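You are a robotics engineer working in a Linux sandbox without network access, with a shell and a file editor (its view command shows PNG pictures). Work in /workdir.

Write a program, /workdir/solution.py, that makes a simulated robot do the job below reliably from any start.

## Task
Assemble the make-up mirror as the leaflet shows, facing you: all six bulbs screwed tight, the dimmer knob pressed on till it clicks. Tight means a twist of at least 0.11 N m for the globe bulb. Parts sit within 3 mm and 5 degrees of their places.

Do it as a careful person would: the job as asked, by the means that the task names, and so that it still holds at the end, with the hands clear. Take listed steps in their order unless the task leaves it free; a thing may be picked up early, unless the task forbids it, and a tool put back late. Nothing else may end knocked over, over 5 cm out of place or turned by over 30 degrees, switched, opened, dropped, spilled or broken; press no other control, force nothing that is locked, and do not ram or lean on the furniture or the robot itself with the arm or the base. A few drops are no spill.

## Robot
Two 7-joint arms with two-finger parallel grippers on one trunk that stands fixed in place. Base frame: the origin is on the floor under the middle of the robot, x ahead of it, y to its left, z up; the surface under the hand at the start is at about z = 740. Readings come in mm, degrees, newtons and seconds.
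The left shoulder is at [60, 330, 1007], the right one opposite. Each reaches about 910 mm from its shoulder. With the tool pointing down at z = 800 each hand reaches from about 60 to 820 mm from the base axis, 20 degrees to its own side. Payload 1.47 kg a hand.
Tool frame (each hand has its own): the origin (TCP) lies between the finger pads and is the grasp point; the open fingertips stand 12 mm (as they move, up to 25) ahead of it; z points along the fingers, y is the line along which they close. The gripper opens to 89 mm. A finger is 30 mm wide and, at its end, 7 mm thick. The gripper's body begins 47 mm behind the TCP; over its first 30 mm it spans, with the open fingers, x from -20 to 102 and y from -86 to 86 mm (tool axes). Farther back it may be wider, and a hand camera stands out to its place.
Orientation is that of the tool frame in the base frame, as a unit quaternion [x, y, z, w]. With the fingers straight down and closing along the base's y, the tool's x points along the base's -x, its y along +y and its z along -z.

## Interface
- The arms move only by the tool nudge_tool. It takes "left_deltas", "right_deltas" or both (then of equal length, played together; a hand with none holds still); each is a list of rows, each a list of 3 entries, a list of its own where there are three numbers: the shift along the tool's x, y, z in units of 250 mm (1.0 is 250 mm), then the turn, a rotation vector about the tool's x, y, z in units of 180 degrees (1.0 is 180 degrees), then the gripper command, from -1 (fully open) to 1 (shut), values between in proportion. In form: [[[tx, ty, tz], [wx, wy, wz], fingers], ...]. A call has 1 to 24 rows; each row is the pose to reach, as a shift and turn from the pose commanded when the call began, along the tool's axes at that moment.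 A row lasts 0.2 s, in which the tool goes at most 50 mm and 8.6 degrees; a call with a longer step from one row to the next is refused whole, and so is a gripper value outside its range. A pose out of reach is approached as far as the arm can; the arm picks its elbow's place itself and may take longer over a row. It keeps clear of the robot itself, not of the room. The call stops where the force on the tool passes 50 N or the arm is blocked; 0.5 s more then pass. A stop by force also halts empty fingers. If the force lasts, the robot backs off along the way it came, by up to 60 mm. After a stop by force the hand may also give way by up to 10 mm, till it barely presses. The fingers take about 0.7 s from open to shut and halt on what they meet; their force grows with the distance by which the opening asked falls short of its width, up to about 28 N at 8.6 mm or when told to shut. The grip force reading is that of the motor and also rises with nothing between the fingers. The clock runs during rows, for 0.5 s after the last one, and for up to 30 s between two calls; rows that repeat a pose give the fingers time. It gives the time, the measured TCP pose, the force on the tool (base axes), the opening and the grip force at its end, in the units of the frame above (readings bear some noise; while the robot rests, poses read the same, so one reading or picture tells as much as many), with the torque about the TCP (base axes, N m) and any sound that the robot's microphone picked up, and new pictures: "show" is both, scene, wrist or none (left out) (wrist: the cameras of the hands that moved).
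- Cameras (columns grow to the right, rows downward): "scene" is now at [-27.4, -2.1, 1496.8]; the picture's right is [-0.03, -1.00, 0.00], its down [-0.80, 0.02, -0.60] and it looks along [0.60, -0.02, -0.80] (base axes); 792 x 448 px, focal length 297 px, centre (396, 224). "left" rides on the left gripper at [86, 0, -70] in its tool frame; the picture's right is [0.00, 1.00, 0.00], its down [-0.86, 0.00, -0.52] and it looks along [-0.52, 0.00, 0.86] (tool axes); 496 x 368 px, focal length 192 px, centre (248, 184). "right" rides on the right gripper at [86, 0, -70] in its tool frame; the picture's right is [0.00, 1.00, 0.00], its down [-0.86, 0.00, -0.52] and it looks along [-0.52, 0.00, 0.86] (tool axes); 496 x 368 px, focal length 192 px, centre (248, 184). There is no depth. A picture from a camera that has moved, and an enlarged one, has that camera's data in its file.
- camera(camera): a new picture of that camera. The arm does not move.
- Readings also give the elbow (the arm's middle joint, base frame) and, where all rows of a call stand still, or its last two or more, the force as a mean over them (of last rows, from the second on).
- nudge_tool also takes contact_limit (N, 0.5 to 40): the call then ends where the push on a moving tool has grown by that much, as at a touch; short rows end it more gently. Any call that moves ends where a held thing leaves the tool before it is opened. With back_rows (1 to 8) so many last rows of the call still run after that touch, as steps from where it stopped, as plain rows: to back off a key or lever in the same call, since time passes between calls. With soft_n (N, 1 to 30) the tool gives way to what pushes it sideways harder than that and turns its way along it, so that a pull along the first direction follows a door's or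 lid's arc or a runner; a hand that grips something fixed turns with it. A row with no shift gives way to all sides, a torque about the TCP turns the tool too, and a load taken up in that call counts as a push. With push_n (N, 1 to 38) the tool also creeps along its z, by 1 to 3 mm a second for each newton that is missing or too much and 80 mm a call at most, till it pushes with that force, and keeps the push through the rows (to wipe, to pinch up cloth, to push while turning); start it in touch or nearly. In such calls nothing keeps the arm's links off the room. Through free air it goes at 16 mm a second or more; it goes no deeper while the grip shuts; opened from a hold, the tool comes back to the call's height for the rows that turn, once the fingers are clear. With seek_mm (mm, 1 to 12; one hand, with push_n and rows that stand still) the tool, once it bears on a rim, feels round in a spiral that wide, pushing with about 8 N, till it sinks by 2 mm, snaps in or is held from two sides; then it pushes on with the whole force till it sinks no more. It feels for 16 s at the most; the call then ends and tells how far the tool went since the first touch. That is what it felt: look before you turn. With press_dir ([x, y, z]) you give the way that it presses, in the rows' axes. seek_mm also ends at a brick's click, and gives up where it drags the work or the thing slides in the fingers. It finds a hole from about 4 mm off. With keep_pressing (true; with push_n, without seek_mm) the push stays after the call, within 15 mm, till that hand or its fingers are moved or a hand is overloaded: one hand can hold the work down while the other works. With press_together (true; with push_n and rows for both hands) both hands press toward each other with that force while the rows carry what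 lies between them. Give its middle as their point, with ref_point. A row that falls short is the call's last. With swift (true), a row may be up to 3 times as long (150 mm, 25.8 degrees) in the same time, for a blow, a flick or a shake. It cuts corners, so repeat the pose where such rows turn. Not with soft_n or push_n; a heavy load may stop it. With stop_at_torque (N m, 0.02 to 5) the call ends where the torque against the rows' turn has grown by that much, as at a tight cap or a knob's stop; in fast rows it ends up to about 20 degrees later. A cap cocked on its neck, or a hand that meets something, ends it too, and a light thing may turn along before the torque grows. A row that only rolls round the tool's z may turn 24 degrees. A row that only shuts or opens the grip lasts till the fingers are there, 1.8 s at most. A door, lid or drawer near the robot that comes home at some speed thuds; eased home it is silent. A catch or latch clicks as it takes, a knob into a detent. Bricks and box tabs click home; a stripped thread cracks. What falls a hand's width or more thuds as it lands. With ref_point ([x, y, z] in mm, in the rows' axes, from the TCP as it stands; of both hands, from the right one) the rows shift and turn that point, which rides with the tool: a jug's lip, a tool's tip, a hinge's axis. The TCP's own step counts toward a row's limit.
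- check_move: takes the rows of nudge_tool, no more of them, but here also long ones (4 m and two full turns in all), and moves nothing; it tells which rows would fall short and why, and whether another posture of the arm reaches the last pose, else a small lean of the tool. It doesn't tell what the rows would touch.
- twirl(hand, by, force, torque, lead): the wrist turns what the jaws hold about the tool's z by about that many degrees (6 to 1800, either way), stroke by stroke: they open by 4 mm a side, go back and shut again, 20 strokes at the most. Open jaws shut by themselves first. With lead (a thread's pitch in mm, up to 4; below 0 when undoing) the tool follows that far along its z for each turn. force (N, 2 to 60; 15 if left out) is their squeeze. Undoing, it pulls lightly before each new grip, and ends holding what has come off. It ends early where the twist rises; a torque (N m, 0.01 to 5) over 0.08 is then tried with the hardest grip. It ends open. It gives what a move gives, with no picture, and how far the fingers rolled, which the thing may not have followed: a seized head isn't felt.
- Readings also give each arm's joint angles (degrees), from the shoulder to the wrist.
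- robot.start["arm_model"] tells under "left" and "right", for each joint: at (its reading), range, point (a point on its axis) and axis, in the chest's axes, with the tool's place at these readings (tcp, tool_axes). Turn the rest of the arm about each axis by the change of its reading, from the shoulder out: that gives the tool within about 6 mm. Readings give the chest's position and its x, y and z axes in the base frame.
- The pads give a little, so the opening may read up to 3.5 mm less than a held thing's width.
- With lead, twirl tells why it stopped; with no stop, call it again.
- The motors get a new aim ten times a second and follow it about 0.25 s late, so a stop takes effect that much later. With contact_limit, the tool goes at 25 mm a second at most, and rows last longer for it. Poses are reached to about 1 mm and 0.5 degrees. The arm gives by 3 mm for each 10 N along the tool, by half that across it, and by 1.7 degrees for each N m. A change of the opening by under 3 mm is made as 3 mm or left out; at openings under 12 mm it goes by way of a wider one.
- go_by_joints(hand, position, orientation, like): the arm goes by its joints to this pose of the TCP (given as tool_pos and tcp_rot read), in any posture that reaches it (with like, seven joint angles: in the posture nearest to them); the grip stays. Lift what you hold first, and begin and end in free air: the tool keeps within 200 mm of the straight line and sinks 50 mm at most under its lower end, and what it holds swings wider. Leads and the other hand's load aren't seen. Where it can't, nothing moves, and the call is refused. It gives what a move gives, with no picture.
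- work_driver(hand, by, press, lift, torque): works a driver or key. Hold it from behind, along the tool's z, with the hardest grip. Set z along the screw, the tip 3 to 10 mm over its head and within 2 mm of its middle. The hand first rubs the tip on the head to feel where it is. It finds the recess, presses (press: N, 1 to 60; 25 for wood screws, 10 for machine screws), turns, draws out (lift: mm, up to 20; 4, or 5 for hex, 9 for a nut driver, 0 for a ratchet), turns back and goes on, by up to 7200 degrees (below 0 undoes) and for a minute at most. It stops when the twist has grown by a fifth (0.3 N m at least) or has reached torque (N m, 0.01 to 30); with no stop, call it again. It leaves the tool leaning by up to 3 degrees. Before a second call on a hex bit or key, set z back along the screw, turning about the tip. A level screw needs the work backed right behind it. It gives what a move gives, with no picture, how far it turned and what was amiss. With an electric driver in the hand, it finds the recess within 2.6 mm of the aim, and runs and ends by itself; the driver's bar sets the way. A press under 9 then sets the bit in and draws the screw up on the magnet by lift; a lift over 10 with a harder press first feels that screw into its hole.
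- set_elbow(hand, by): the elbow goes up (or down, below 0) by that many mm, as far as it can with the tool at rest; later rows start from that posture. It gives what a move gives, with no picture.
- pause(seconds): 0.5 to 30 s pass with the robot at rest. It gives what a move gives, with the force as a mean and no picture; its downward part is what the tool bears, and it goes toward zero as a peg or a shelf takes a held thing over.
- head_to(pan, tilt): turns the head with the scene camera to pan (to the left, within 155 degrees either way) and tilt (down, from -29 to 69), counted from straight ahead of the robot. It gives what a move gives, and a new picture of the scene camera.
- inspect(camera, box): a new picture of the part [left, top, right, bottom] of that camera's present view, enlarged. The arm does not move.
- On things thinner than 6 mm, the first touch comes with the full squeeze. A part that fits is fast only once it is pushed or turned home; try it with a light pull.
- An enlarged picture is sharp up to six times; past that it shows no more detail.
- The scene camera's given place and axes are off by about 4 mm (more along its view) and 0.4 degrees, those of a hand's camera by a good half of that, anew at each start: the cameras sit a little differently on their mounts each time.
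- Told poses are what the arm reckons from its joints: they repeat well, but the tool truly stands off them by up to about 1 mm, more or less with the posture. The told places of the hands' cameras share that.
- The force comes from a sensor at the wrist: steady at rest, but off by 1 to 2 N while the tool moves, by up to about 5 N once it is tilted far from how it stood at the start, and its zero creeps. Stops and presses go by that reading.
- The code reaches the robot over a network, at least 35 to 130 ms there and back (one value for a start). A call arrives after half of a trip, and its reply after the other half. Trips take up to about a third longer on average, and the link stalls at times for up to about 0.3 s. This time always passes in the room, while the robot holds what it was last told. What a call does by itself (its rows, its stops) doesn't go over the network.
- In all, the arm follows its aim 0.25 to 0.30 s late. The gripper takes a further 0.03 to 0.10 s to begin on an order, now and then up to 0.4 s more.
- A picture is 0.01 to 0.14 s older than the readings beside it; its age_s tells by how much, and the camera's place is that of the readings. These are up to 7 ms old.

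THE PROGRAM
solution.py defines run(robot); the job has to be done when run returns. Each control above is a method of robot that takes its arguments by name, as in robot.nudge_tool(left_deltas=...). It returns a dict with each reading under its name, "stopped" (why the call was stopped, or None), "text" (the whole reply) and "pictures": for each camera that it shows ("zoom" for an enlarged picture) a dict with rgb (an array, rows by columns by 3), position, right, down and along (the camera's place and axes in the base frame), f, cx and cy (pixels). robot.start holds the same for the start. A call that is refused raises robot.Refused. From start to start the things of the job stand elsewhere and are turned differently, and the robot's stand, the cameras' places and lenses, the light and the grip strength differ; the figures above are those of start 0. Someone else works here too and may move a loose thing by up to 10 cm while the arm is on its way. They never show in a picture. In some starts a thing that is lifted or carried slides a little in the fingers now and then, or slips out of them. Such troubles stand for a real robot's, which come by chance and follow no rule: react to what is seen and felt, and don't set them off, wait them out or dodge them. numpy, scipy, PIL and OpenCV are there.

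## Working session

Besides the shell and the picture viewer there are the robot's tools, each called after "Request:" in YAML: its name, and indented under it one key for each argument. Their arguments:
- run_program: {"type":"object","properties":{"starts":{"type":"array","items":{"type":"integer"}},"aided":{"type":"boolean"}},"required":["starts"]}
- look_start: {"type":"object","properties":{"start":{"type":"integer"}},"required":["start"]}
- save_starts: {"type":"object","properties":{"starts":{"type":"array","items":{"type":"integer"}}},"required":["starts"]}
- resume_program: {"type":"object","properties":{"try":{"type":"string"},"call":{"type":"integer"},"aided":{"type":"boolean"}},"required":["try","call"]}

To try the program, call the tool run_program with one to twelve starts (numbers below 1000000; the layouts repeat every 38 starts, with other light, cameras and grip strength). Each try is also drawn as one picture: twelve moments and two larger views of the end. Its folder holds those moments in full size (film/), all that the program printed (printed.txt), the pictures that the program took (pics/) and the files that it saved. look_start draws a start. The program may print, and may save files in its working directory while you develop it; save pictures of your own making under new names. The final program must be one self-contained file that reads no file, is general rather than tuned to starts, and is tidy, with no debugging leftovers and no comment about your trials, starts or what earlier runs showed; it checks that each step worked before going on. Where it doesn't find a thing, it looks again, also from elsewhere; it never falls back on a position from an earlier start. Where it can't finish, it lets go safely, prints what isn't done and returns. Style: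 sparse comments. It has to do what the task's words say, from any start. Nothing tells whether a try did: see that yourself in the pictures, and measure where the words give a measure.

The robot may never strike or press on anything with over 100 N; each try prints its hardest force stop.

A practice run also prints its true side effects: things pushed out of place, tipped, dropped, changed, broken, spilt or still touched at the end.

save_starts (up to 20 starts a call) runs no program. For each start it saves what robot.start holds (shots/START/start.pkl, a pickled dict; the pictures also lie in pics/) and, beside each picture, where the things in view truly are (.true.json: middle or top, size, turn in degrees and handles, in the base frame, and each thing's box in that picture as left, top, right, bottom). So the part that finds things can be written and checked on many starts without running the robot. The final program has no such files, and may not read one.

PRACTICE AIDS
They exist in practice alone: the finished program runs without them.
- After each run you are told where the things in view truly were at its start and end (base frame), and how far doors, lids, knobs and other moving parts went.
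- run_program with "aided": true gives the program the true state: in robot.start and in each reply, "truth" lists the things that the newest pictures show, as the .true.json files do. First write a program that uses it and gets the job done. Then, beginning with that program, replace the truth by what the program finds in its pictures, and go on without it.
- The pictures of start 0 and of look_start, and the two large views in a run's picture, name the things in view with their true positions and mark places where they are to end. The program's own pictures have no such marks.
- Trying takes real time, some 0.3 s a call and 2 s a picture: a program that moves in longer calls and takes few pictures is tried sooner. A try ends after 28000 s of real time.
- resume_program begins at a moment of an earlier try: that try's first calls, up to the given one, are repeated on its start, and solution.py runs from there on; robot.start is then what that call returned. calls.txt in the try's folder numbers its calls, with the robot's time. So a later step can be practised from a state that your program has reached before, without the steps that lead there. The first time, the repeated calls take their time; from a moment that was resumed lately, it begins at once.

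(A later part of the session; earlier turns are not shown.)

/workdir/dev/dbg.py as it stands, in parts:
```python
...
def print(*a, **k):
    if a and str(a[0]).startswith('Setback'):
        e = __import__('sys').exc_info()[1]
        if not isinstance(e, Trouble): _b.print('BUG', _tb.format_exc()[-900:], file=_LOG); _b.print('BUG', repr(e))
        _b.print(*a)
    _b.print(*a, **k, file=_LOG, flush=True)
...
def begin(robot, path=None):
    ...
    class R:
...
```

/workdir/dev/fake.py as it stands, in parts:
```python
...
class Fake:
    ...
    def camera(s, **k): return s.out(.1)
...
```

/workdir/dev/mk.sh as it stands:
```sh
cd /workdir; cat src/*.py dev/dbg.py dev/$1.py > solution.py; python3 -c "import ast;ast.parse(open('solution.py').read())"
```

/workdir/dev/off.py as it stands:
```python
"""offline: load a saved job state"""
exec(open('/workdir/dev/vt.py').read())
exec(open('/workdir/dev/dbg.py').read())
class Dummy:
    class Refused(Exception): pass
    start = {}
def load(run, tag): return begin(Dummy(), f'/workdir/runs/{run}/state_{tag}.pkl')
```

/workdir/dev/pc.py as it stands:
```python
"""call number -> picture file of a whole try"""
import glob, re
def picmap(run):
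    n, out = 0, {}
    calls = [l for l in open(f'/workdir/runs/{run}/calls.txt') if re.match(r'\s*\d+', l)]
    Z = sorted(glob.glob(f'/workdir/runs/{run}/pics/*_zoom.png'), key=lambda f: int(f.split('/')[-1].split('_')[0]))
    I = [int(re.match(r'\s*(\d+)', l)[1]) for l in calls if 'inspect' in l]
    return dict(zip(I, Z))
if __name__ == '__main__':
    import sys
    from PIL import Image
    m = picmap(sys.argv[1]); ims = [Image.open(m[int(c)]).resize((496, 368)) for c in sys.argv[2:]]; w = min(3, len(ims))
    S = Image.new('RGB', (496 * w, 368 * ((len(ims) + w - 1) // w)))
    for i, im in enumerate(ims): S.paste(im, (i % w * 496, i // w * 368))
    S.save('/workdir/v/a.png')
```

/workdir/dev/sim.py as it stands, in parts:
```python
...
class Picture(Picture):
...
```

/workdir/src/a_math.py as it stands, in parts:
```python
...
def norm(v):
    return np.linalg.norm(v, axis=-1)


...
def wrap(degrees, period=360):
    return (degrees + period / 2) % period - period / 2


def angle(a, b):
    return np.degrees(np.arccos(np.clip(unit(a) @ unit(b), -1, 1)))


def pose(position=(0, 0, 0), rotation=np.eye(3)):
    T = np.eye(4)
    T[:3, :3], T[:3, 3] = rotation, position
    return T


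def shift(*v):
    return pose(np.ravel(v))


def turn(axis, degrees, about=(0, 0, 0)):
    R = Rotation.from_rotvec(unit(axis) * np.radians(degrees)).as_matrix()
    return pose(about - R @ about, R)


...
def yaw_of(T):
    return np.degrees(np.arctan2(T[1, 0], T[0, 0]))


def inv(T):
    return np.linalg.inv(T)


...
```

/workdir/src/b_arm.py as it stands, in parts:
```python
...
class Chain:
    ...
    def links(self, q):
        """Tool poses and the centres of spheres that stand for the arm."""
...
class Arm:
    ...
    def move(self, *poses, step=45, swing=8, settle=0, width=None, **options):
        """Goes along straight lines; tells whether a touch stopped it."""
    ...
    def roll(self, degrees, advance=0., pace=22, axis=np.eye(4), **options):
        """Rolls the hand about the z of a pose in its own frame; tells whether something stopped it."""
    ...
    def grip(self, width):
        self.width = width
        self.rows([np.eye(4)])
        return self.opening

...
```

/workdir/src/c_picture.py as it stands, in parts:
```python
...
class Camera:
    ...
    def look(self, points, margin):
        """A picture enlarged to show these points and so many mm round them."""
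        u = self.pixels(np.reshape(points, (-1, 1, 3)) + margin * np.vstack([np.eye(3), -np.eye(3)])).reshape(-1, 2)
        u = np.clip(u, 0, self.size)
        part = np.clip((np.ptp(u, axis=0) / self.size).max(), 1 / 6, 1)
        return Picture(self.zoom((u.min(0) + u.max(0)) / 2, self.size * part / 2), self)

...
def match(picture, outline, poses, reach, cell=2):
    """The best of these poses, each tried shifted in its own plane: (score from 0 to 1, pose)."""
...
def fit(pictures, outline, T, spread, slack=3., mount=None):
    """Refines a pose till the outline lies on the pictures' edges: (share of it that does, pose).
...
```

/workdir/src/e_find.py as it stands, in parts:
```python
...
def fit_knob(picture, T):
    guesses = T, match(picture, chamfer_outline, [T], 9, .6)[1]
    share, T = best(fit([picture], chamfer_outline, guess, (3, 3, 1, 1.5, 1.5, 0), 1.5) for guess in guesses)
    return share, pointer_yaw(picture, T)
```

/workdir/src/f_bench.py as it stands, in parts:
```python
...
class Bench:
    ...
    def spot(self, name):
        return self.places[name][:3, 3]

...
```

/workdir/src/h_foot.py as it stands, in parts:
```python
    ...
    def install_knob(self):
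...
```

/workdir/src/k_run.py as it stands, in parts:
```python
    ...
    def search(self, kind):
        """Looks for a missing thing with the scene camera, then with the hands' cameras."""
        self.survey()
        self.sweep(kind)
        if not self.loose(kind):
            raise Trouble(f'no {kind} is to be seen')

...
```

```bash
cd /workdir && grep -h "heard: snap" runs/04[13]_start*/log.txt | sed 's/ q=.*//' | cut -c1-150; cat dev/e20.py; ls runs/043_start393/*.pkl
```

```text
#107 t=157.0 nudg8 R push_n=17 p=[483.9 -40.9 788.2] F=[-3.9 -2.6 19.2] T=[-0.10 0.05 -0.02] op=25.3
#92 t=124.5 nudg8 R push_n=21 p=[566.1 -160.4 785.7] F=[-4.6 -2.0 22.0] T=[-0.15 0.26 0.05] op=25.7
#130 t=169.1 nudg8 R push_n=17 p=[629.5 -140.6 789.7] F=[-4.5 -1.6 17.7] T=[-0.13 0.09 -0.02] op=25.5
#102 t=133.8 nudg8 R push_n=17 p=[644.9 -107.2 790.1] F=[-4.9 -1.2 18.4] T=[-0.02 0.16 -0.02] op=25.6
#110 t=140.7 nudg8 R push_n=17 p=[516.5 -48.5 789.6] F=[-3.5 -1.7 19.3] T=[0.02 -0.01 0.01] op=25.5
#93 t=121.7 nudg8 R push_n=17 p=[600.3 -106.1 789.1] F=[-2.7 0.4 17.4] T=[-0.02 0.10 -0.02] op=25.5
#119 t=155.1 nudg8 R push_n=17 p=[633.1 -60.7 788.0] F=[-4.3 -2.9 16.6] T=[-0.03 0.06 -0.04] op=25.5
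#89 t=127.8 nudg8 R push_n=17 p=[592.9 -71.4 791.7] F=[-1.6 0.0 14.1] T=[-0.15 0.02 -0.04] op=25.5
#116 t=155.5 nudg8 R push_n=17 p=[581.3 -66.5 792.3] F=[-5.9 -1.4 18.2] T=[0.10 0.14 0.06] op=26.0
#92 t=120.8 nudg8 R push_n=17 p=[523.8 -64.9 791.2] F=[-3.2 -1.0 17.9] T=[0.00 0.06 0.02] op=25.9
#90 t=124.0 nudg8 R push_n=17 p=[643.0 -51.6 790.5] F=[-5.5 -3.2 18.8] T=[0.00 0.12 0.04] op=25.6
#92 t=127.6 nudg8 R push_n=17 p=[562.6 -65.2 792.1] F=[-5.8 -2.2 17.8] T=[0.23 0.08 0.06] op=26.0
#89 t=120.5 nudg8 R push_n=17 p=[500.8 -6.2 790.5] F=[-4.8 -4.4 19.1] T=[-0.08 0.06 -0.01] op=26.1
#90 t=122.1 nudg8 R push_n=17 p=[610.0 -124.2 788.4] F=[-3.4 -0.6 17.7] T=[0.03 0.06 0.04] op=25.6
#123 t=159.7 nudg8 R push_n=17 p=[659.3 -149.8 793.7] F=[-3.7 0.4 18.5] T=[0.09 -0.20 0.06] op=25.7
#93 t=130.3 nudg8 R push_n=17 p=[586.5 -108.1 787.6] F=[-3.4 -1.7 17.2] T=[-0.13 0.26 -0.04] op=25.5
#89 t=116.4 nudg8 R push_n=17 p=[583.7 -112.4 791.1] F=[-4.8 -2.7 16.8] T=[0.01 0.07 0.02] op=25.9
#156 t=218.7 nudg8 R push_n=17 p=[582.5 -58.4 789.4] F=[-2.6 -3.5 16.7] T=[-0.13 0.19 0.00] op=25.5
#99 t=134.2 nudg8 R push_n=17 p=[483.1 -108.2 789.9] F=[-3.2 -4.4 19.3] T=[-0.06 0.05 -0.01] op=25.6
#113 t=148.7 nudg8 R push_n=17 p=[587.5 -19.0 790.1] F=[-4.8 -2.8 17.7] T=[-0.08 0.28 0.08] op=25.5
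def run(robot):
    job = begin(robot, '/workdir/runs/039_start152/state_c425.pkl'); job.calls = 453; job.setbacks = job.in_a_row = 0
    def off(): print('OFF', _f((inv(job.places['rest']) @ job.places['frame'])[:3, 3]), _f(rotvec(inv(job.places['rest']) @ job.places['frame'])), 'rest', _f(job.spot('rest')))
    def fix():
        for _ in range(3):
            try: off(); job.reseat_frame(job.left); off(); return
            except Trouble as e:
                print('TROUBLE', e); job.clear_hand(job.left); job.survey()
    try:
        job.survey(); fix()
        for D in (shift(-60, 10, 0), shift(0, 70, 0) @ turn(Z, 10), shift(-40, -70, 0)):
            print('@@ DISPLACE', _f(D[:3, 3])); rest = job.places['rest']; job.places['rest'] = rest @ D
            survey, job.survey = job.survey, lambda: None
            try: job.reseat_frame(job.left)
            except Trouble as e: print('(', e, ')')
            del job.survey; job.places['rest'] = rest; job.survey(); fix()
    except Exception: print(_tb.format_exc()[-1200:])
    go(job, lambda j: 'frame' in j.fitted or j.setbacks > 2)
runs/043_start393/state_c121.pkl
runs/043_start393/state_c291.pkl
runs/043_start393/state_c371.pkl
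runs/043_start393/state_c423.pkl
runs/043_start393/state_c479.pkl
runs/043_start393/state_c51.pkl
runs/043_start393/state_c554.pkl
runs/043_start393/state_c602.pkl
runs/043_start393/state_c654.pkl
runs/043_start393/state_c68.pkl
runs/043_start393/state_c95.pkl
```

```bash
cd /workdir && cat > dev/e22.py <<'EOF'
def run(robot):
    job = begin(robot, '/workdir/runs/043_start393/state_c68.pkl'); job.calls = 68
    def peek(tag):
        arm = job.right
        P = arm.camera.look(arm.pose[:3, 3], 60)
        T = [t for n, t in job.truths if n == job.calls and ('knob' in t['name'] or 'foot' in t['name'])]
        print('PEEK', tag, [(t['name'], t['centre'], t['yaw'], t['tilt']) for t in T], 'hand yaw', round(yaw_of(arm.pose), 1), 'twist', round(arm.twist, 3))
    for name in ('press', 'grip', 'insert'):
        def g(arm, *a, f=getattr(Arm, name), name=name, **k):
            r = f(arm, *a, **k); peek(name); return r
        setattr(Arm, name, g)
    try:
        job.install_knob(); arm = job.right; peek('after')
        print('fit', fit_knob(arm.camera.look(job.spot('knob'), 30), job.places['knob'])[0], yaw_of(fit_knob(arm.camera.look(job.spot('knob'), 30), job.places['knob'])[1]))
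        arm.move(arm.pose @ shift(0, 0, 65), step=10, settle=1, contact_limit=5)
        arm.grip(0); arm.held = None
        for i in range(6):
            arm.roll(1.5, pace=1.5); peek(f'roll {i}')
            if abs(arm.twist) > .25: break
        arm.grip(37); arm.move(arm.pose @ shift(0, 0, -65), step=25); peek('end')
    except Exception: print(_tb.format_exc()[-1200:])
EOF
sh dev/mk.sh e22
```

```text
(no output)
```

Request:
resume_program:
  try: "043_start393"
  call: 68
  aided: true

```text
start 393: the program ran to its end; ended at 145 s after 54 calls; force stops 0; side effects: none; picture: runs/044_start393/film.png
truly, at the start (base frame, mm): mirror foot middle [697.0, -100.0, 767.0], turned -8.0 degrees; mirror frame middle [437.0, -56.0, 789.0], turned -1.0 degrees; ring dish middle [604.0, 277.0, 763.0], turned 19.0 degrees; dimmer knob middle [463.0, -399.0, 757.0], turned 143.0 degrees; globe bulb middle [686.0, 274.0, 756.0], turned 26.0 degrees; globe bulb middle [522.0, 282.0, 764.0], turned -29.0 degrees; globe bulb middle [503.0, 185.0, 764.0], turned -94.0 degrees; globe bulb middle [455.0, -252.0, 759.0], turned 113.0 degrees; globe bulb middle [642.0, -369.0, 764.0], turned 21.0 degrees; globe bulb middle [560.0, -364.0, 764.0], turned 95.0 degrees; grey bulb board middle [547.0, 236.0, 750.0], turned -106.0 degrees; frame rest middle [437.0, -60.0, 756.0], turned -91.0 degrees; black bulb board middle [542.0, -333.0, 750.0], turned -83.0 degrees; bulb mirror leaflet middle [893.0, 211.0, 873.0], turned -81.0 degrees
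truly, at the end (base frame, mm): mirror foot middle [607.0, -42.0, 767.0], turned -90.0 degrees; mirror frame middle [437.0, -56.0, 789.0], turned -1.0 degrees; ring dish middle [604.0, 277.0, 763.0], turned 19.0 degrees; dimmer knob middle [585.0, -108.0, 770.0], turned -92.0 degrees; globe bulb middle [686.0, 274.0, 756.0], turned 26.0 degrees; globe bulb middle [522.0, 282.0, 764.0], turned -29.0 degrees; globe bulb middle [503.0, 185.0, 764.0], turned -94.0 degrees; globe bulb middle [455.0, -252.0, 759.0], turned 113.0 degrees; globe bulb middle [642.0, -369.0, 764.0], turned 21.0 degrees; globe bulb middle [552.0, -364.0, 764.0], turned 143.0 degrees; frame rest middle [437.0, -60.0, 756.0], turned -91.0 degrees; black bulb board middle [542.0, -333.0, 750.0], turned -83.0 degrees; grey bulb board middle [547.0, 236.0, 750.0], turned -106.0 degrees; bulb mirror leaflet middle [893.0, 211.0, 873.0], turned -81.0 degrees
```

```bash
cd /workdir && sed 's/ q=\[[^]]*\]//' runs/044_start393/log.txt | cut -c1-220 | tail -62
```

```text
>> install_knob
#69 t=92.9 go_b L like=[-17 10 36 118 -15 45 -16] off=1 p=[567.8 178.7 915.8] F=[0.4 0.2 0.2] T=[-0.04 0.06 -0.01] op=88.5 
#70 t=94.2 go_b L like=[-13 -16 18 124 -7 68 -8] off=0 p=[471.6 317.9 1026.7] F=[0.1 0.5 0.6] T=[-0.06 0.03 0.00] op=88.5 
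#71 t=95.5 go_b L like=[-8 -42 0 130 0 92 0] off=0 p=[315.4 365.7 1103.2] F=[-0.1 0.0 -0.1] T=[0.00 0.01 0.00] op=88.5 
>> look_round right
#72 t=97.6 go_b R like=[18 -41 -35 139 -6 66 -33] off=0 p=[393.9 -422.8 1034.0] F=[-0.1 0.0 -0.6] T=[0.02 -0.05 0.00] op=88.8 
#73 t=99.1 go_b R like=[43 -40 -70 148 -12 39 -66] off=1 p=[440.2 -428.1 911.6] F=[-0.3 -0.3 -0.6] T=[0.08 -0.08 0.01] op=88.8 
#74 t=100.1 nudg2 R  p=[439.4 -428.3 910.7] F=[-0.3 -0.3 -0.3] T=[0.07 -0.06 0.01] op=88.8 
    knob at [463.2 -398.8 757.0] err [0.2 0.2 0.0] yaw -0.0/143.0 tilt 0.0/0 (#76)
    bulb 19 at [559.5 -364.7 765.2] err [-0.5 -0.7 1.2] yaw 3.1/95.0 tilt 69.6/69 (#76)
>> take right knob
#78 t=108.1 nudg9 R  p=[462.9 -399.1 848.9] F=[0.5 0.4 0.1] T=[-0.06 0.07 0.00] op=36.8 
#80 t=109.2 nudg1 R  p=[462.4 -399.2 810.0] F=[0.4 0.5 0.2] T=[-0.07 0.07 -0.01] op=36.8 
#81 t=111.4 nudg8 R contact_limit=5 p=[462.3 -399.6 777.6] F=[0.1 0.3 -0.2] T=[-0.05 0.02 0.00] op=36.8 
#82 t=112.4 nudg1 R  p=[463.3 -399.7 777.9] F=[0.4 0.3 0.2] T=[-0.04 0.03 0.00] op=26.0 
PEEK grip [('mirror foot', [608.0, -41.0, 767.0], -90.0, 0), ('dimmer knob', [463.0, -400.0, 757.0], 143.0, 0)] hand yaw 2.9 twist -0.0
   grasp [-0.3 -0.1 12.3] axis [-0.00 -0.00 -1.00] tool [0.00 0.00 -1.00]
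#84 t=114.1 nudg5 R  p=[463.1 -400.5 832.7] F=[0.4 0.4 0.0] T=[-0.06 0.05 0.00] op=26.0 
>> check_hold right
   grasp [-0.4 0.6 12.1] axis [0.00 -0.00 -1.00]
    knob at [463.3 -400.3 812.0] err [0.3 0.7 0.0] yaw 142.7/143.0 tilt 0.1/0 (#85)
#86 t=118.3 nudg17 R  p=[584.6 -107.9 865.4] F=[0.3 0.1 -0.3] T=[-0.03 0.06 0.00] op=26.0 
#88 t=119.9 nudg4 R  p=[584.9 -107.8 818.5] F=[0.3 0.2 0.3] T=[-0.03 0.05 -0.01] op=26.0 
>> check_hold right
   grasp [-0.2 -0.4 12.5] axis [-0.01 0.00 -1.00]
    knob at [585.1 -107.3 797.5] err [0.1 0.7 -0.5] yaw -89.5/-89.0 tilt 0.7/0 (#89)
#90 t=121.2 nudg3 R  p=[586.5 -106.8 808.1] F=[0.6 0.4 0.1] T=[-0.06 0.09 0.00] op=26.0 
>> check_hold right
   grasp [-0.3 -0.6 12.5] axis [-0.01 0.00 -1.00]
    knob at [586.7 -106.7 787.1] err [-0.3 1.3 0.1] yaw -89.4/-89.0 tilt 0.3/1 (#91)
#92 t=123.7 nudg13 R contact_limit=2.5 p=[586.2 -106.6 797.7] F=[0.1 -0.2 -0.1] T=[0.00 0.10 0.00] op=26.0 stopped in row 9 (right hand): the force on the tool changed by as much as was asked; the commanded pose now lies
PEEK insert [('mirror foot', [608.0, -41.0, 767.0], -90.0, 0), ('dimmer knob', [587.0, -107.0, 777.0], -89.0, 1)] hand yaw 131.2 twist -0.001
#94 t=126.0 nudg8 R push_n=12 p=[586.1 -107.3 791.3] F=[-0.3 0.2 11.4] T=[-0.04 0.12 0.00] op=26.0 
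PEEK press [('mirror foot', [608.0, -41.0, 767.0], -90.0, 0), ('dimmer knob', [587.0, -108.0, 771.0], -89.0, 1)] hand yaw 131.1 twist -0.001
#96 t=128.3 nudg8 R push_n=17 p=[586.0 -107.0 788.1] F=[-1.8 0.5 17.2] T=[-0.10 0.17 -0.04] op=25.5 heard: snap
PEEK press [('mirror foot', [608.0, -41.0, 767.0], -90.0, 0), ('dimmer knob', [586.0, -108.0, 770.0], -85.0, 0)] hand yaw 131.1 twist 0.038
#98 t=129.7 nudg1 R  p=[586.0 -107.1 788.0] F=[0.7 0.3 0.2] T=[-0.05 0.11 -0.01] op=36.8 
PEEK grip [('mirror foot', [608.0, -41.0, 767.0], -90.0, 0), ('dimmer knob', [586.0, -108.0, 770.0], -85.0, 0)] hand yaw 131.0 twist 0.009
#100 t=131.1 nudg3 R  p=[581.4 -108.1 841.7] F=[0.8 0.5 0.1] T=[-0.08 0.11 -0.01] op=36.8 
PEEK after [('mirror foot', [608.0, -41.0, 767.0], -90.0, 0), ('dimmer knob', [586.0, -108.0, 770.0], -85.0, 0)] hand yaw 131.1 twist 0.008
fit 0.875 -85.3250479437804
#104 t=134.9 nudg8 R contact_limit=5 p=[582.3 -109.7 784.6] F=[0.2 -0.4 0.8] T=[-0.02 0.02 -0.01] op=36.8 stopped in row 8 (right hand): the force on the tool changed by as much as was asked; the commanded pose now lies 
#105 t=136.0 nudg1 R  p=[584.0 -107.1 786.1] F=[4.1 2.9 0.5] T=[-0.03 0.08 -0.03] op=25.5 
PEEK grip [('mirror foot', [607.0, -42.0, 767.0], -90.0, 0), ('dimmer knob', [585.0, -108.0, 770.0], -86.0, 0)] hand yaw 131.1 twist 0.029
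#107 t=137.1 nudg2 R  p=[583.9 -107.0 786.1] F=[4.3 2.5 1.1] T=[-0.12 0.10 0.01] op=25.5 
PEEK roll 0 [('mirror foot', [607.0, -42.0, 767.0], -90.0, 0), ('dimmer knob', [585.0, -108.0, 770.0], -87.0, 0)] hand yaw 129.7 twist -0.013
#109 t=138.2 nudg2 R  p=[584.0 -107.0 786.1] F=[4.6 2.6 0.8] T=[-0.13 0.00 0.04] op=25.5 
PEEK roll 1 [('mirror foot', [607.0, -42.0, 767.0], -90.0, 0), ('dimmer knob', [585.0, -108.0, 770.0], -88.0, 0)] hand yaw 128.1 twist -0.042
#111 t=139.3 nudg2 R  p=[583.9 -107.0 786.1] F=[1.7 1.9 2.1] T=[-0.05 -0.02 -0.05] op=25.5 
PEEK roll 2 [('mirror foot', [607.0, -42.0, 767.0], -90.0, 0), ('dimmer knob', [585.0, -108.0, 770.0], -89.0, 0)] hand yaw 126.6 twist 0.049
#113 t=140.4 nudg2 R  p=[583.9 -106.9 786.1] F=[1.9 2.0 2.8] T=[0.12 -0.08 0.01] op=25.5 
PEEK roll 3 [('mirror foot', [607.0, -42.0, 767.0], -90.0, 0), ('dimmer knob', [585.0, -108.0, 770.0], -90.0, 0)] hand yaw 125.2 twist -0.007
#115 t=141.4 nudg2 R  p=[583.9 -106.9 786.1] F=[4.4 2.8 1.5] T=[0.00 -0.03 0.03] op=25.5 
PEEK roll 4 [('mirror foot', [607.0, -42.0, 767.0], -90.0, 0), ('dimmer knob', [585.0, -108.0, 770.0], -91.0, 0)] hand yaw 123.8 twist -0.03
#117 t=142.5 nudg2 R  p=[583.9 -106.9 786.1] F=[2.5 3.1 2.2] T=[-0.05 0.03 0.04] op=25.5 
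PEEK roll 5 [('mirror foot', [607.0, -42.0, 767.0], -90.0, 0), ('dimmer knob', [585.0, -108.0, 770.0], -92.0, 0)] hand yaw 122.1 twist -0.041
#119 t=143.5 nudg1 R  p=[581.9 -109.4 784.7] F=[0.1 0.8 0.2] T=[-0.10 0.06 -0.01] op=36.8 
PEEK grip [('mirror foot', [607.0, -42.0, 767.0], -90.0, 0), ('dimmer knob', [585.0, -108.0, 770.0], -92.0, 0)] hand yaw 122.1 twist 0.008
#121 t=144.8 nudg3 R  p=[581.0 -108.4 849.4] F=[0.5 0.5 -0.3] T=[-0.08 0.07 -0.01] op=36.8 
PEEK end [('mirror foot', [607.0, -42.0, 767.0], -90.0, 0), ('dimmer knob', [585.0, -108.0, 770.0], -92.0, 0)] hand yaw 122.1 twist 0.008
```

```bash
cd /workdir && FAKE=1 python3 - <<'EOF'
exec(open('dev/off.py').read())
import builtins,glob,re
j=load('043_start393','c68'); out=[]
for f in sorted(glob.glob('runs/03[4-9]*/log.txt')+glob.glob('runs/04[0-3]*/log.txt')):
    L=open(f).read().split('\n')
    for i,l in enumerate(L):
        m=re.match(r'>> take (\w+) (knob|dish)',l)
        if not m: continue
        for k in range(i,min(i+30,len(L)-2)):
            if L[k].startswith('!!'): break
            if L[k].startswith('>> check_hold'):
                e=re.search(r'yaw (\S+)/(\S+)',L[k+2])
                if not e: break
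                q=np.radians(np.array(re.search(r'q=\[(.*?)\]',L[k-1])[1].split(),float)); op=float(re.search(r'op=(\S+)',L[k-1])[1])
                T=getattr(j,m[1]).chain.links(q)[0]; hy=np.degrees(np.arctan2(T[1,1],T[0,1]))
                if m[2]=='knob': out.append(((hy-float(e[2]))%22.5,op,round(wrap(hy-float(e[2]),180))))
                break
for o in sorted(out): builtins.print('%.1f %.1f (%d)'%o,end=' | ')
EOF
```

```text
0.6 25.8 (-89) | 1.6 26.0 (-88) | 2.5 26.0 (70) | 2.5 25.5 (70) | 2.6 25.5 (70) | 2.9 26.0 (70) | 4.3 25.9 (49) | 5.2 26.0 (50) | 5.7 25.5 (51) | 8.0 25.6 (30) | 8.8 25.6 (31) | 11.0 25.5 (11) | 13.0 25.7 (-10) | 13.2 25.7 (-9) | 13.7 25.7 (-9) | 13.9 25.6 (-31) | 14.0 25.6 (-31) | 14.6 25.5 (-30) | 15.3 25.7 (-30) | 15.5 25.6 (-30) | 15.9 25.6 (-29) | 16.5 25.9 (-51) | 17.0 26.0 (-51) | 17.2 26.0 (-50) | 17.5 25.5 (-50) | 17.6 26.1 (-50) | 18.2 26.1 (-49) | 18.3 25.8 (-49) | 18.6 26.0 (-49) | 19.4 25.5 (-71) | 19.6 25.6 (-70) | 19.9 25.6 (-70) | 20.4 25.9 (-70) | 22.3 26.0 (90) | 22.3 25.9 (90) | 
```

```bash
cd /workdir && cat > dev/hd.py <<'EOF'
"""data set: pictures of a held knob or dish -> (run, call, name, picture, tool pose, fitted pose, error to truth)"""
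exec(open('/workdir/dev/off.py').read())
import builtins, glob, re, json
from PIL import Image
exec(open('/workdir/dev/pc.py').read().split("if __name__")[0])
print = builtins.print
def held_set(pattern='04[0-3]*'):
    out = []
    for f in sorted(glob.glob(f'/workdir/runs/{pattern}/log.txt')):
        run = f.split('/')[-2]; L = open(f).read().split('\n'); j = None
        for i, l in enumerate(L):
            m = re.match(r'>> check_hold (\w+)', l)
            e = m and re.match(r'\s+(knob|dish) at \[(.*?)\] err \[(.*?)\].*#(\d+)', L[i + 2])
            if not e: continue
            if j is None:
                j = begin(Dummy(), sorted(glob.glob(f'/workdir/runs/{run}/state_c*.pkl'))[0]); pm = picmap(run)
            arm = getattr(j, m[1]); p = pm[int(e[4])]; d = json.load(open(p[:-4] + '.json')); d['rgb'] = np.array(Image.open(p).convert('RGB'))
            P = Picture(d, arm.camera); tool = P.told @ inv(arm.camera.offset)
            T = shift(np.array(e[2].split(), float) + (9 if e[1] == 'knob' else 13) * Z)
            out.append((run, int(e[4]), e[1], P, tool, T, np.array(e[3].split(), float)))
    return out
EOF
cat > dev/t40.py <<'EOF'
exec(open('/workdir/dev/hd.py').read())
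import time
D = held_set('0[34][0-9]*'); print(len(D))
def fit_dish2(picture, T):
    return fit([picture], dish_outline, T, (3, 3, 1.5, 3, 3, 0), 4)
def slid(picture, refit, T, tool):
    share, F = refit(picture, T)
    if share > .7 and norm((F - T)[:3, 3]) < 2: return share, F, 0
    guesses = [shift(tool[:3, :3] @ (x, 0, z)) @ T for x in (-5, 0, 5) for z in (-6, -3, 0, 3, 6)]
    return *max((refit(picture, G) for G in guesses), key=lambda f: f[0] - .008 * norm((f[1] - T)[:3, 3])), 1
rng = np.random.default_rng(0); R = {}
for run, call, name, P, tool, T, err in D[::2]:
    refit = fit_knob if name == 'knob' else fit_dish
    true = shift(-err) @ T
    s0, F0 = refit(P, true)
    a = rng.uniform(0, 6.28); d = rng.uniform(3, 7) * np.array([np.cos(a), 0, np.sin(a)])
    prior = shift(tool[:3, :3] @ d) @ turn(tool[:3, 1], rng.uniform(-4, 4), F0[:3, 3]) @ F0
    s1, F1 = refit(P, prior); t = time.process_time()
    s2, F2, w = slid(P, refit, prior, tool); t = time.process_time() - t
    R.setdefault(name, []).append((s0, s1, norm((F1 - F0)[:2, 3]), abs((F1 - F0)[2, 3]), s2, norm((F2 - F0)[:2, 3]), abs((F2 - F0)[2, 3]), angle(F2[:3, 2], Z), w, t))
for k, v in R.items():
    print(k, len(v), 's0 s1 xy z | s2 xy z tilt wide t'); print(np.percentile(v, [0, 10, 50, 90, 100], axis=0))
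EOF
FAKE=1 python3 dev/t40.py
```

```text
Traceback (most recent call last):
  File "/workdir/dev/t40.py", line 3, in <module>
    D = held_set('0[34][0-9]*'); print(len(D))
  File "<string>", line 16, in held_set
IndexError: list index out of range
```

```bash
cd /workdir && sed -i "s#run = f.split('/')\[-2\]; L = open(f).read().split('\\\\n'); j = None#run = f.split('/')[-2]; L = open(f).read().split('\\\\n'); j = None\n        if run[:3] in ('033', '035', '040', '044') or not glob.glob(f'/workdir/runs/{run}/state_c*.pkl'): continue#" dev/hd.py && FAKE=1 python3 dev/t40.py
```

```text
211
knob 63 s0 s1 xy z | s2 xy z tilt wide t
[[0.71 0.39 0.03 0.02 0.71 0.01 0.   0.14 0.   0.05]
 [0.76 0.58 0.36 0.35 0.78 0.1  0.1  0.27 1.   0.75]
 [0.85 0.78 1.79 1.99 0.85 0.59 0.6  0.89 1.   0.78]
 [0.91 0.89 5.92 4.51 0.93 1.62 1.92 2.24 1.   0.82]
 [0.98 0.93 8.36 7.31 0.96 3.14 3.9  4.85 1.   0.94]]
dish 43 s0 s1 xy z | s2 xy z tilt wide t
[[0.74 0.04 0.02 0.03 0.74 0.01 0.01 0.07 1.   0.26]
 [0.8  0.31 0.1  0.12 0.81 0.05 0.05 0.21 1.   0.27]
 [0.87 0.73 0.48 0.49 0.88 0.2  0.25 0.48 1.   0.29]
 [0.93 0.91 2.66 4.78 0.94 0.36 0.56 0.95 1.   0.31]
 [0.94 0.96 4.8  6.12 0.98 0.56 0.76 1.19 1.   0.32]]
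```

```bash
cd /workdir && python3 dev/an.py 043_start380 8; python3 dev/an.py 043_start392 22;  python3 dev/an.py 043_start385 5; grep -A3 "Setback" runs/043_start385/log.txt | head -3; grep "dish at" runs/043_start385/log.txt | head -5; python3 dev/an.py 043 0 | grep -v "^Setback\|^BUG" | cut -c1-200
```

```text
===== 043_start380
  * REFUSED go_by_joints [-3 -13 34 129 -90 108 16] it found no way there; nothing moved
         grasp [0.0 -0.5 8.7] axis [-0.00 -0.00 1.00] tool [-0.00 0.00 -1.00]
      #446 t=642.8 nudg5 L  p=[600.3 269.3 866.1] F=[-0.1 -0.4 -0.5] op=38.8 
         check_bulb: grasp [0.19 -0.48 8.69] axis [-0.000 -0.010 1.000]
      #448 t=648.9 go_b L like=[105 -35 -84 110 -52 72 -87] off=1 p=[586.6 331.4 1002.7] F=[-0.2 -0.3 -0.3] op=38.4 q=[105 -34 -85 110 -50 72 -88] 
      #449 t=650.3 go_b L like=[78 -30 -54 115 -61 81 -61] off=4 p=[545.0 383.3 1115.4] F=[-0.2 0.0 -0.3] op=38.4 q=[74 -27 -53 115 -59 79 -62] 
      #450 t=651.6 go_b L like=[51 -24 -25 120 -71 90 -35] off=3 p=[497.9 402.6 1194.8] F=[-0.5 0.5 -0.8] op=38.4 q=[48 -23 -22 120 -70 89 -36] 
      #451 t=653.0 go_b L like=[24 -18 5 124 -80 99 -10] off=1 p=[468.4 388.4 1236.2] F=[0.4 0.4 -0.8] op=38.4 q=[23 -18 6 124 -80 99 -9] 
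      REFUSED go_by_joints [-3 -13 34 129 -90 108 16] it found no way there; nothing moved
BUG ~~~~^^^^^
                   ~~~~~~~~~~~~~~~~~~~~~~~~^^^^^
                 ~~~~~~~~~~~~^^
      Refused: it found no way there; nothing moved
      
Setback: it found no way there; nothing moved.
  forces [(10.4, '#82'), (10.5, '#83'), (10.9, '#81')] off [(11, '#275'), (14, '#103'), (14, '#437')]
  knob ['F=[-3.2 -0.4 12.6]', 'F=[-5.9 -1.4 18.2]'] lean ['6.40', '2.30']
===== 043_start392
      >> take left bulb 18
      #212 t=283.8 go_b L like=[2 -19 -0 121 -3 73 3] off=0 p=[463.4 329.6 1061.7] F=[-0.2 0.2 -0.1] op=66.7 q=[1 -18 0 121 -3 73 3] 
      #213 t=285.8 go_b L like=[11 4 -0 113 -5 53 5] off=6 p=[583.5 243.7 975.4] F=[-0.1 -0.3 0.2] op=66.7 q=[6 4 5 113 -6 53 5] 
      #214 t=287.2 go_b L like=[20 28 -0 105 -8 34 7] off=1 p=[647.3 123.4 848.6] F=[-0.6 -0.2 0.5] op=66.7 q=[20 28 0 104 -8 34 8] 
      #215 t=289.0 nudg2 L  p=[647.3 122.7 848.2] F=[-0.5 -0.1 0.2] op=50.9 
      #217 t=290.0 nudg1 L  p=[657.6 122.7 810.9] F=[-0.2 -0.1 0.0] op=50.9 
      #218 t=292.2 nudg8 L contact_limit=5 p=[666.2 122.2 780.8] F=[-0.1 -0.1 0.0] op=50.9 
      #219 t=293.9 nudg1 L  p=[665.7 122.0 780.9] F=[-1.0 -0.1 2.1] op=40.1 
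         grasp [-0.4 -0.1 14.7] axis [0.80 0.28 0.53] tool [0.27 -0.02 -0.96]
      #220 t=295.6 nudg5 L  p=[666.9 122.9 835.6] F=[-0.1 -0.2 0.0] op=40.1 
      >> check_hold left
         grasp [-0.7 0.2 14.7] axis [0.78 0.28 0.56]
          bulb 18 at [678.0 116.0 818.5] err [-1.0 -0.0 0.5] yaw -118.9/28.0 tilt 68.5/69 (#221)
      #222 t=300.9 nudg19 L  p=[565.0 139.4 854.8] F=[0.1 -1.0 1.0] op=40.1 
      >> check_hold left
         grasp [-1.6 0.1 14.9] axis [0.74 0.27 0.62]
          bulb 18 at [578.4 141.4 838.2] err [3.4 -0.6 1.2] yaw 123.4/-126.0 tilt 4.0/5 (#223)
      #224 t=302.5 nudg4 L  p=[566.8 139.3 812.2] F=[-0.1 -0.8 1.1] op=40.1 
      #225 t=303.7 nudg10 L contact_limit=2.5 p=[566.8 139.5 810.2] F=[-0.2 -1.0 1.4] op=40.1 stopped in row 3 (left hand): touch; the commanded pose now lies on the row's line, as far along as the tool got
      #226 t=305.1 nudg4 L push_n=5 p=[567.1 139.4 810.0] F=[-0.9 -0.6 4.6] op=40.1 
      #227 t=321.9 nudg2 L push_n=5 seek_mm=4 p=[572.0 138.3 807.5] F=[-0.5 -1.1 1.1] op=39.1 the left tool went since the first touch: [5.0, -1.0, -2.6]
      #228 t=323.3 nudg4 L push_n=5 p=[571.7 137.7 806.5] F=[-1.5 -2.2 4.8] op=39.1 
Setback: a bulb does not go into its holder.
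  forces [(10.9, '#95'), (11.0, '#94'), (11.6, '#96')] off [(8, '#762'), (10, '#581'), (17, '#449')]
  knob ['F=[-2.9 0.4 13.3]', 'F=[-3.7 0.4 18.5]'] lean ['5.56', '1.48']
===== 043_start385
          bulb 15 at [548.3 245.0 765.5] err [1.3 1.0 0.5] yaw -101.1/-11.0 tilt 73.3/72 (#101)
      >> take left dish
      #103 t=150.0 nudg6 L  p=[535.5 336.6 849.2] F=[-0.4 0.0 0.2] op=66.7 
      #105 t=151.1 nudg1 L  p=[535.4 335.1 809.7] F=[-0.3 0.0 0.0] op=66.3 
      #106 t=153.1 nudg8 L contact_limit=5 p=[536.3 335.2 792.8] F=[-0.2 0.1 1.7] op=66.7 stopped in row 6 (left hand): touch; the commanded pose now lies on the row's line, as far along as the tool got
Setback: the fingers met something by the dish.
  forces [(10.8, '#62'), (11.0, '#59'), (11.1, '#60')] off [(11, '#208'), (20, '#209'), (28, '#210')]
  knob ['F=[-3.4 -0.8 12.3]', 'F=[-5.8 -2.2 17.8]'] lean ['5.45', '1.33']
Setback: the fingers met something by the dish.
>> clear_hand left
#107 t=156.3 nudg5 L contact_limit=15 p=[535.8 336.1 857.0] F=[-0.4 0.1 -0.1] T=[0.01 -0.06 0.01] op=66.3 q=[10 10 -11 124 3 46 -43] 
    dish at [537.3 324.1 761.0] err [2.3 -10.9 -0.0] yaw -0.0/-90.0 tilt 0.0/0 (#18)
    dish at [536.6 334.8 761.0] err [1.6 -0.2 0.0] yaw -0.0/-90.0 tilt 0.0/0 (#50)
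    dish at [537.4 335.8 761.0] err [2.4 0.8 0.0] yaw 0.0/-90.0 tilt 0.0/0 (#101)
    dish at [483.3 329.8 761.0] err [1.3 -0.2 0.0] yaw -0.0/-88.0 tilt 0.0/0 (#115)
    dish at [483.6 329.7 761.0] err [1.6 -0.3 0.0] yaw 0.0/-88.0 tilt 0.0/0 (#122)
===== 043_start380
  * REFUSED go_by_joints [-3 -13 34 129 -90 108 16] it found no way there; nothing moved
  forces [(10.4, '#82'), (10.5, '#83'), (10.9, '#81')] off [(11, '#275'), (14, '#103'), (14, '#437')]
  knob ['F=[-3.2 -0.4 12.6]', 'F=[-5.9 -1.4 18.2]'] lean ['6.40', '2.30']
===== 043_start382
  forces [(11.1, '#60'), (11.3, '#59'), (11.4, '#58')] off [(15, '#371'), (20, '#574'), (29, '#372')]
  knob ['F=[-1.6 0.0 12.9]', 'F=[-3.2 -1.0 17.9]'] lean ['4.71', '0.53']
===== 043_start384
  forces [(10.5, '#63'), (10.8, '#65'), (10.9, '#64')] off [(6, '#489'), (8, '#697'), (13, '#143')]
  knob ['F=[-1.5 -1.3 12.5]', 'F=[-5.5 -3.2 18.8]'] lean ['5.31', '1.14']
===== 043_start385
  forces [(10.8, '#62'), (11.0, '#59'), (11.1, '#60')] off [(11, '#208'), (20, '#209'), (28, '#210')]
  knob ['F=[-3.4 -0.8 12.3]', 'F=[-5.8 -2.2 17.8]'] lean ['5.45', '1.33']
===== 043_start388
  forces [(10.6, '#60'), (10.7, '#59'), (10.7, '#61')] off [(12, '#403'), (14, '#171'), (20, '#415')]
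  knob ['F=[-3.2 -2.4 12.5]', 'F=[-4.8 -4.4 19.1]'] lean ['5.37', '1.23']
===== 043_start389
  forces [(10.9, '#64'), (11.0, '#63'), (11.3, '#62')] off [(8, '#532'), (9, '#24'), (11, '#238')]
  knob ['F=[-3.0 -0.6 13.1]', 'F=[-3.4 -0.6 17.7]'] lean ['5.87', '1.72']
===== 043_start392
  forces [(10.9, '#95'), (11.0, '#94'), (11.6, '#96')] off [(8, '#762'), (10, '#581'), (17, '#449')]
  knob ['F=[-2.9 0.4 13.3]', 'F=[-3.7 0.4 18.5]'] lean ['5.56', '1.48']
===== 043_start393
  forces [(10.1, '#61'), (11.1, '#62'), (11.1, '#63')] off [(10, '#384'), (13, '#385'), (16, '#386')]
  knob ['F=[-2.4 -1.1 12.3]', 'F=[-3.4 -1.7 17.2]'] lean ['4.11', '-0.01']
===== 043_start394
  forces [(10.5, '#65'), (10.7, '#63'), (11.4, '#62')] off [(8, '#751'), (10, '#315'), (14, '#288')]
  knob ['F=[-3.3 -1.5 12.1]', 'F=[-4.8 -2.7 16.8]'] lean ['4.92', '0.78']
===== 043_start395
  forces [(10.9, '#122'), (11.0, '#124'), (11.1, '#123')] off [(15, '#307'), (15, '#632'), (22, '#633')]
  knob ['F=[-1.8 -1.5 11.6]', 'F=[-2.6 -3.5 16.7]'] lean ['3.79', '0.16']
===== 043_start397
  forces [(10.5, '#62'), (10.5, '#63'), (11.4, '#135')] off [(14, '#446'), (15, '#163'), (18, '#221')]
  knob ['F=[-0.8 -2.0 12.4]', 'F=[-3.2 -4.4 19.3]'] lean ['5.78', '1.68']
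===== 043_start398
  forces [(10.8, '#63'), (10.9, '#61'), (11.3, '#60')] off [(8, '#422'), (10, '#338'), (10, '#493')]
  knob ['F=[-2.3 -1.4 12.8]', 'F=[-4.8 -2.8 17.7]'] lean []
```

```bash
cd /workdir && ls && wc -l src/*.py
```

```text
dev
pics
runs
shots
solution.py
src
start0
v
   107 src/a_math.py
   418 src/b_arm.py
   280 src/c_picture.py
   154 src/d_parts.py
   231 src/e_find.py
   368 src/f_bench.py
   165 src/g_job.py
   185 src/h_foot.py
   184 src/i_frame.py
   198 src/j_bulbs.py
   117 src/k_run.py
  2407 total
```

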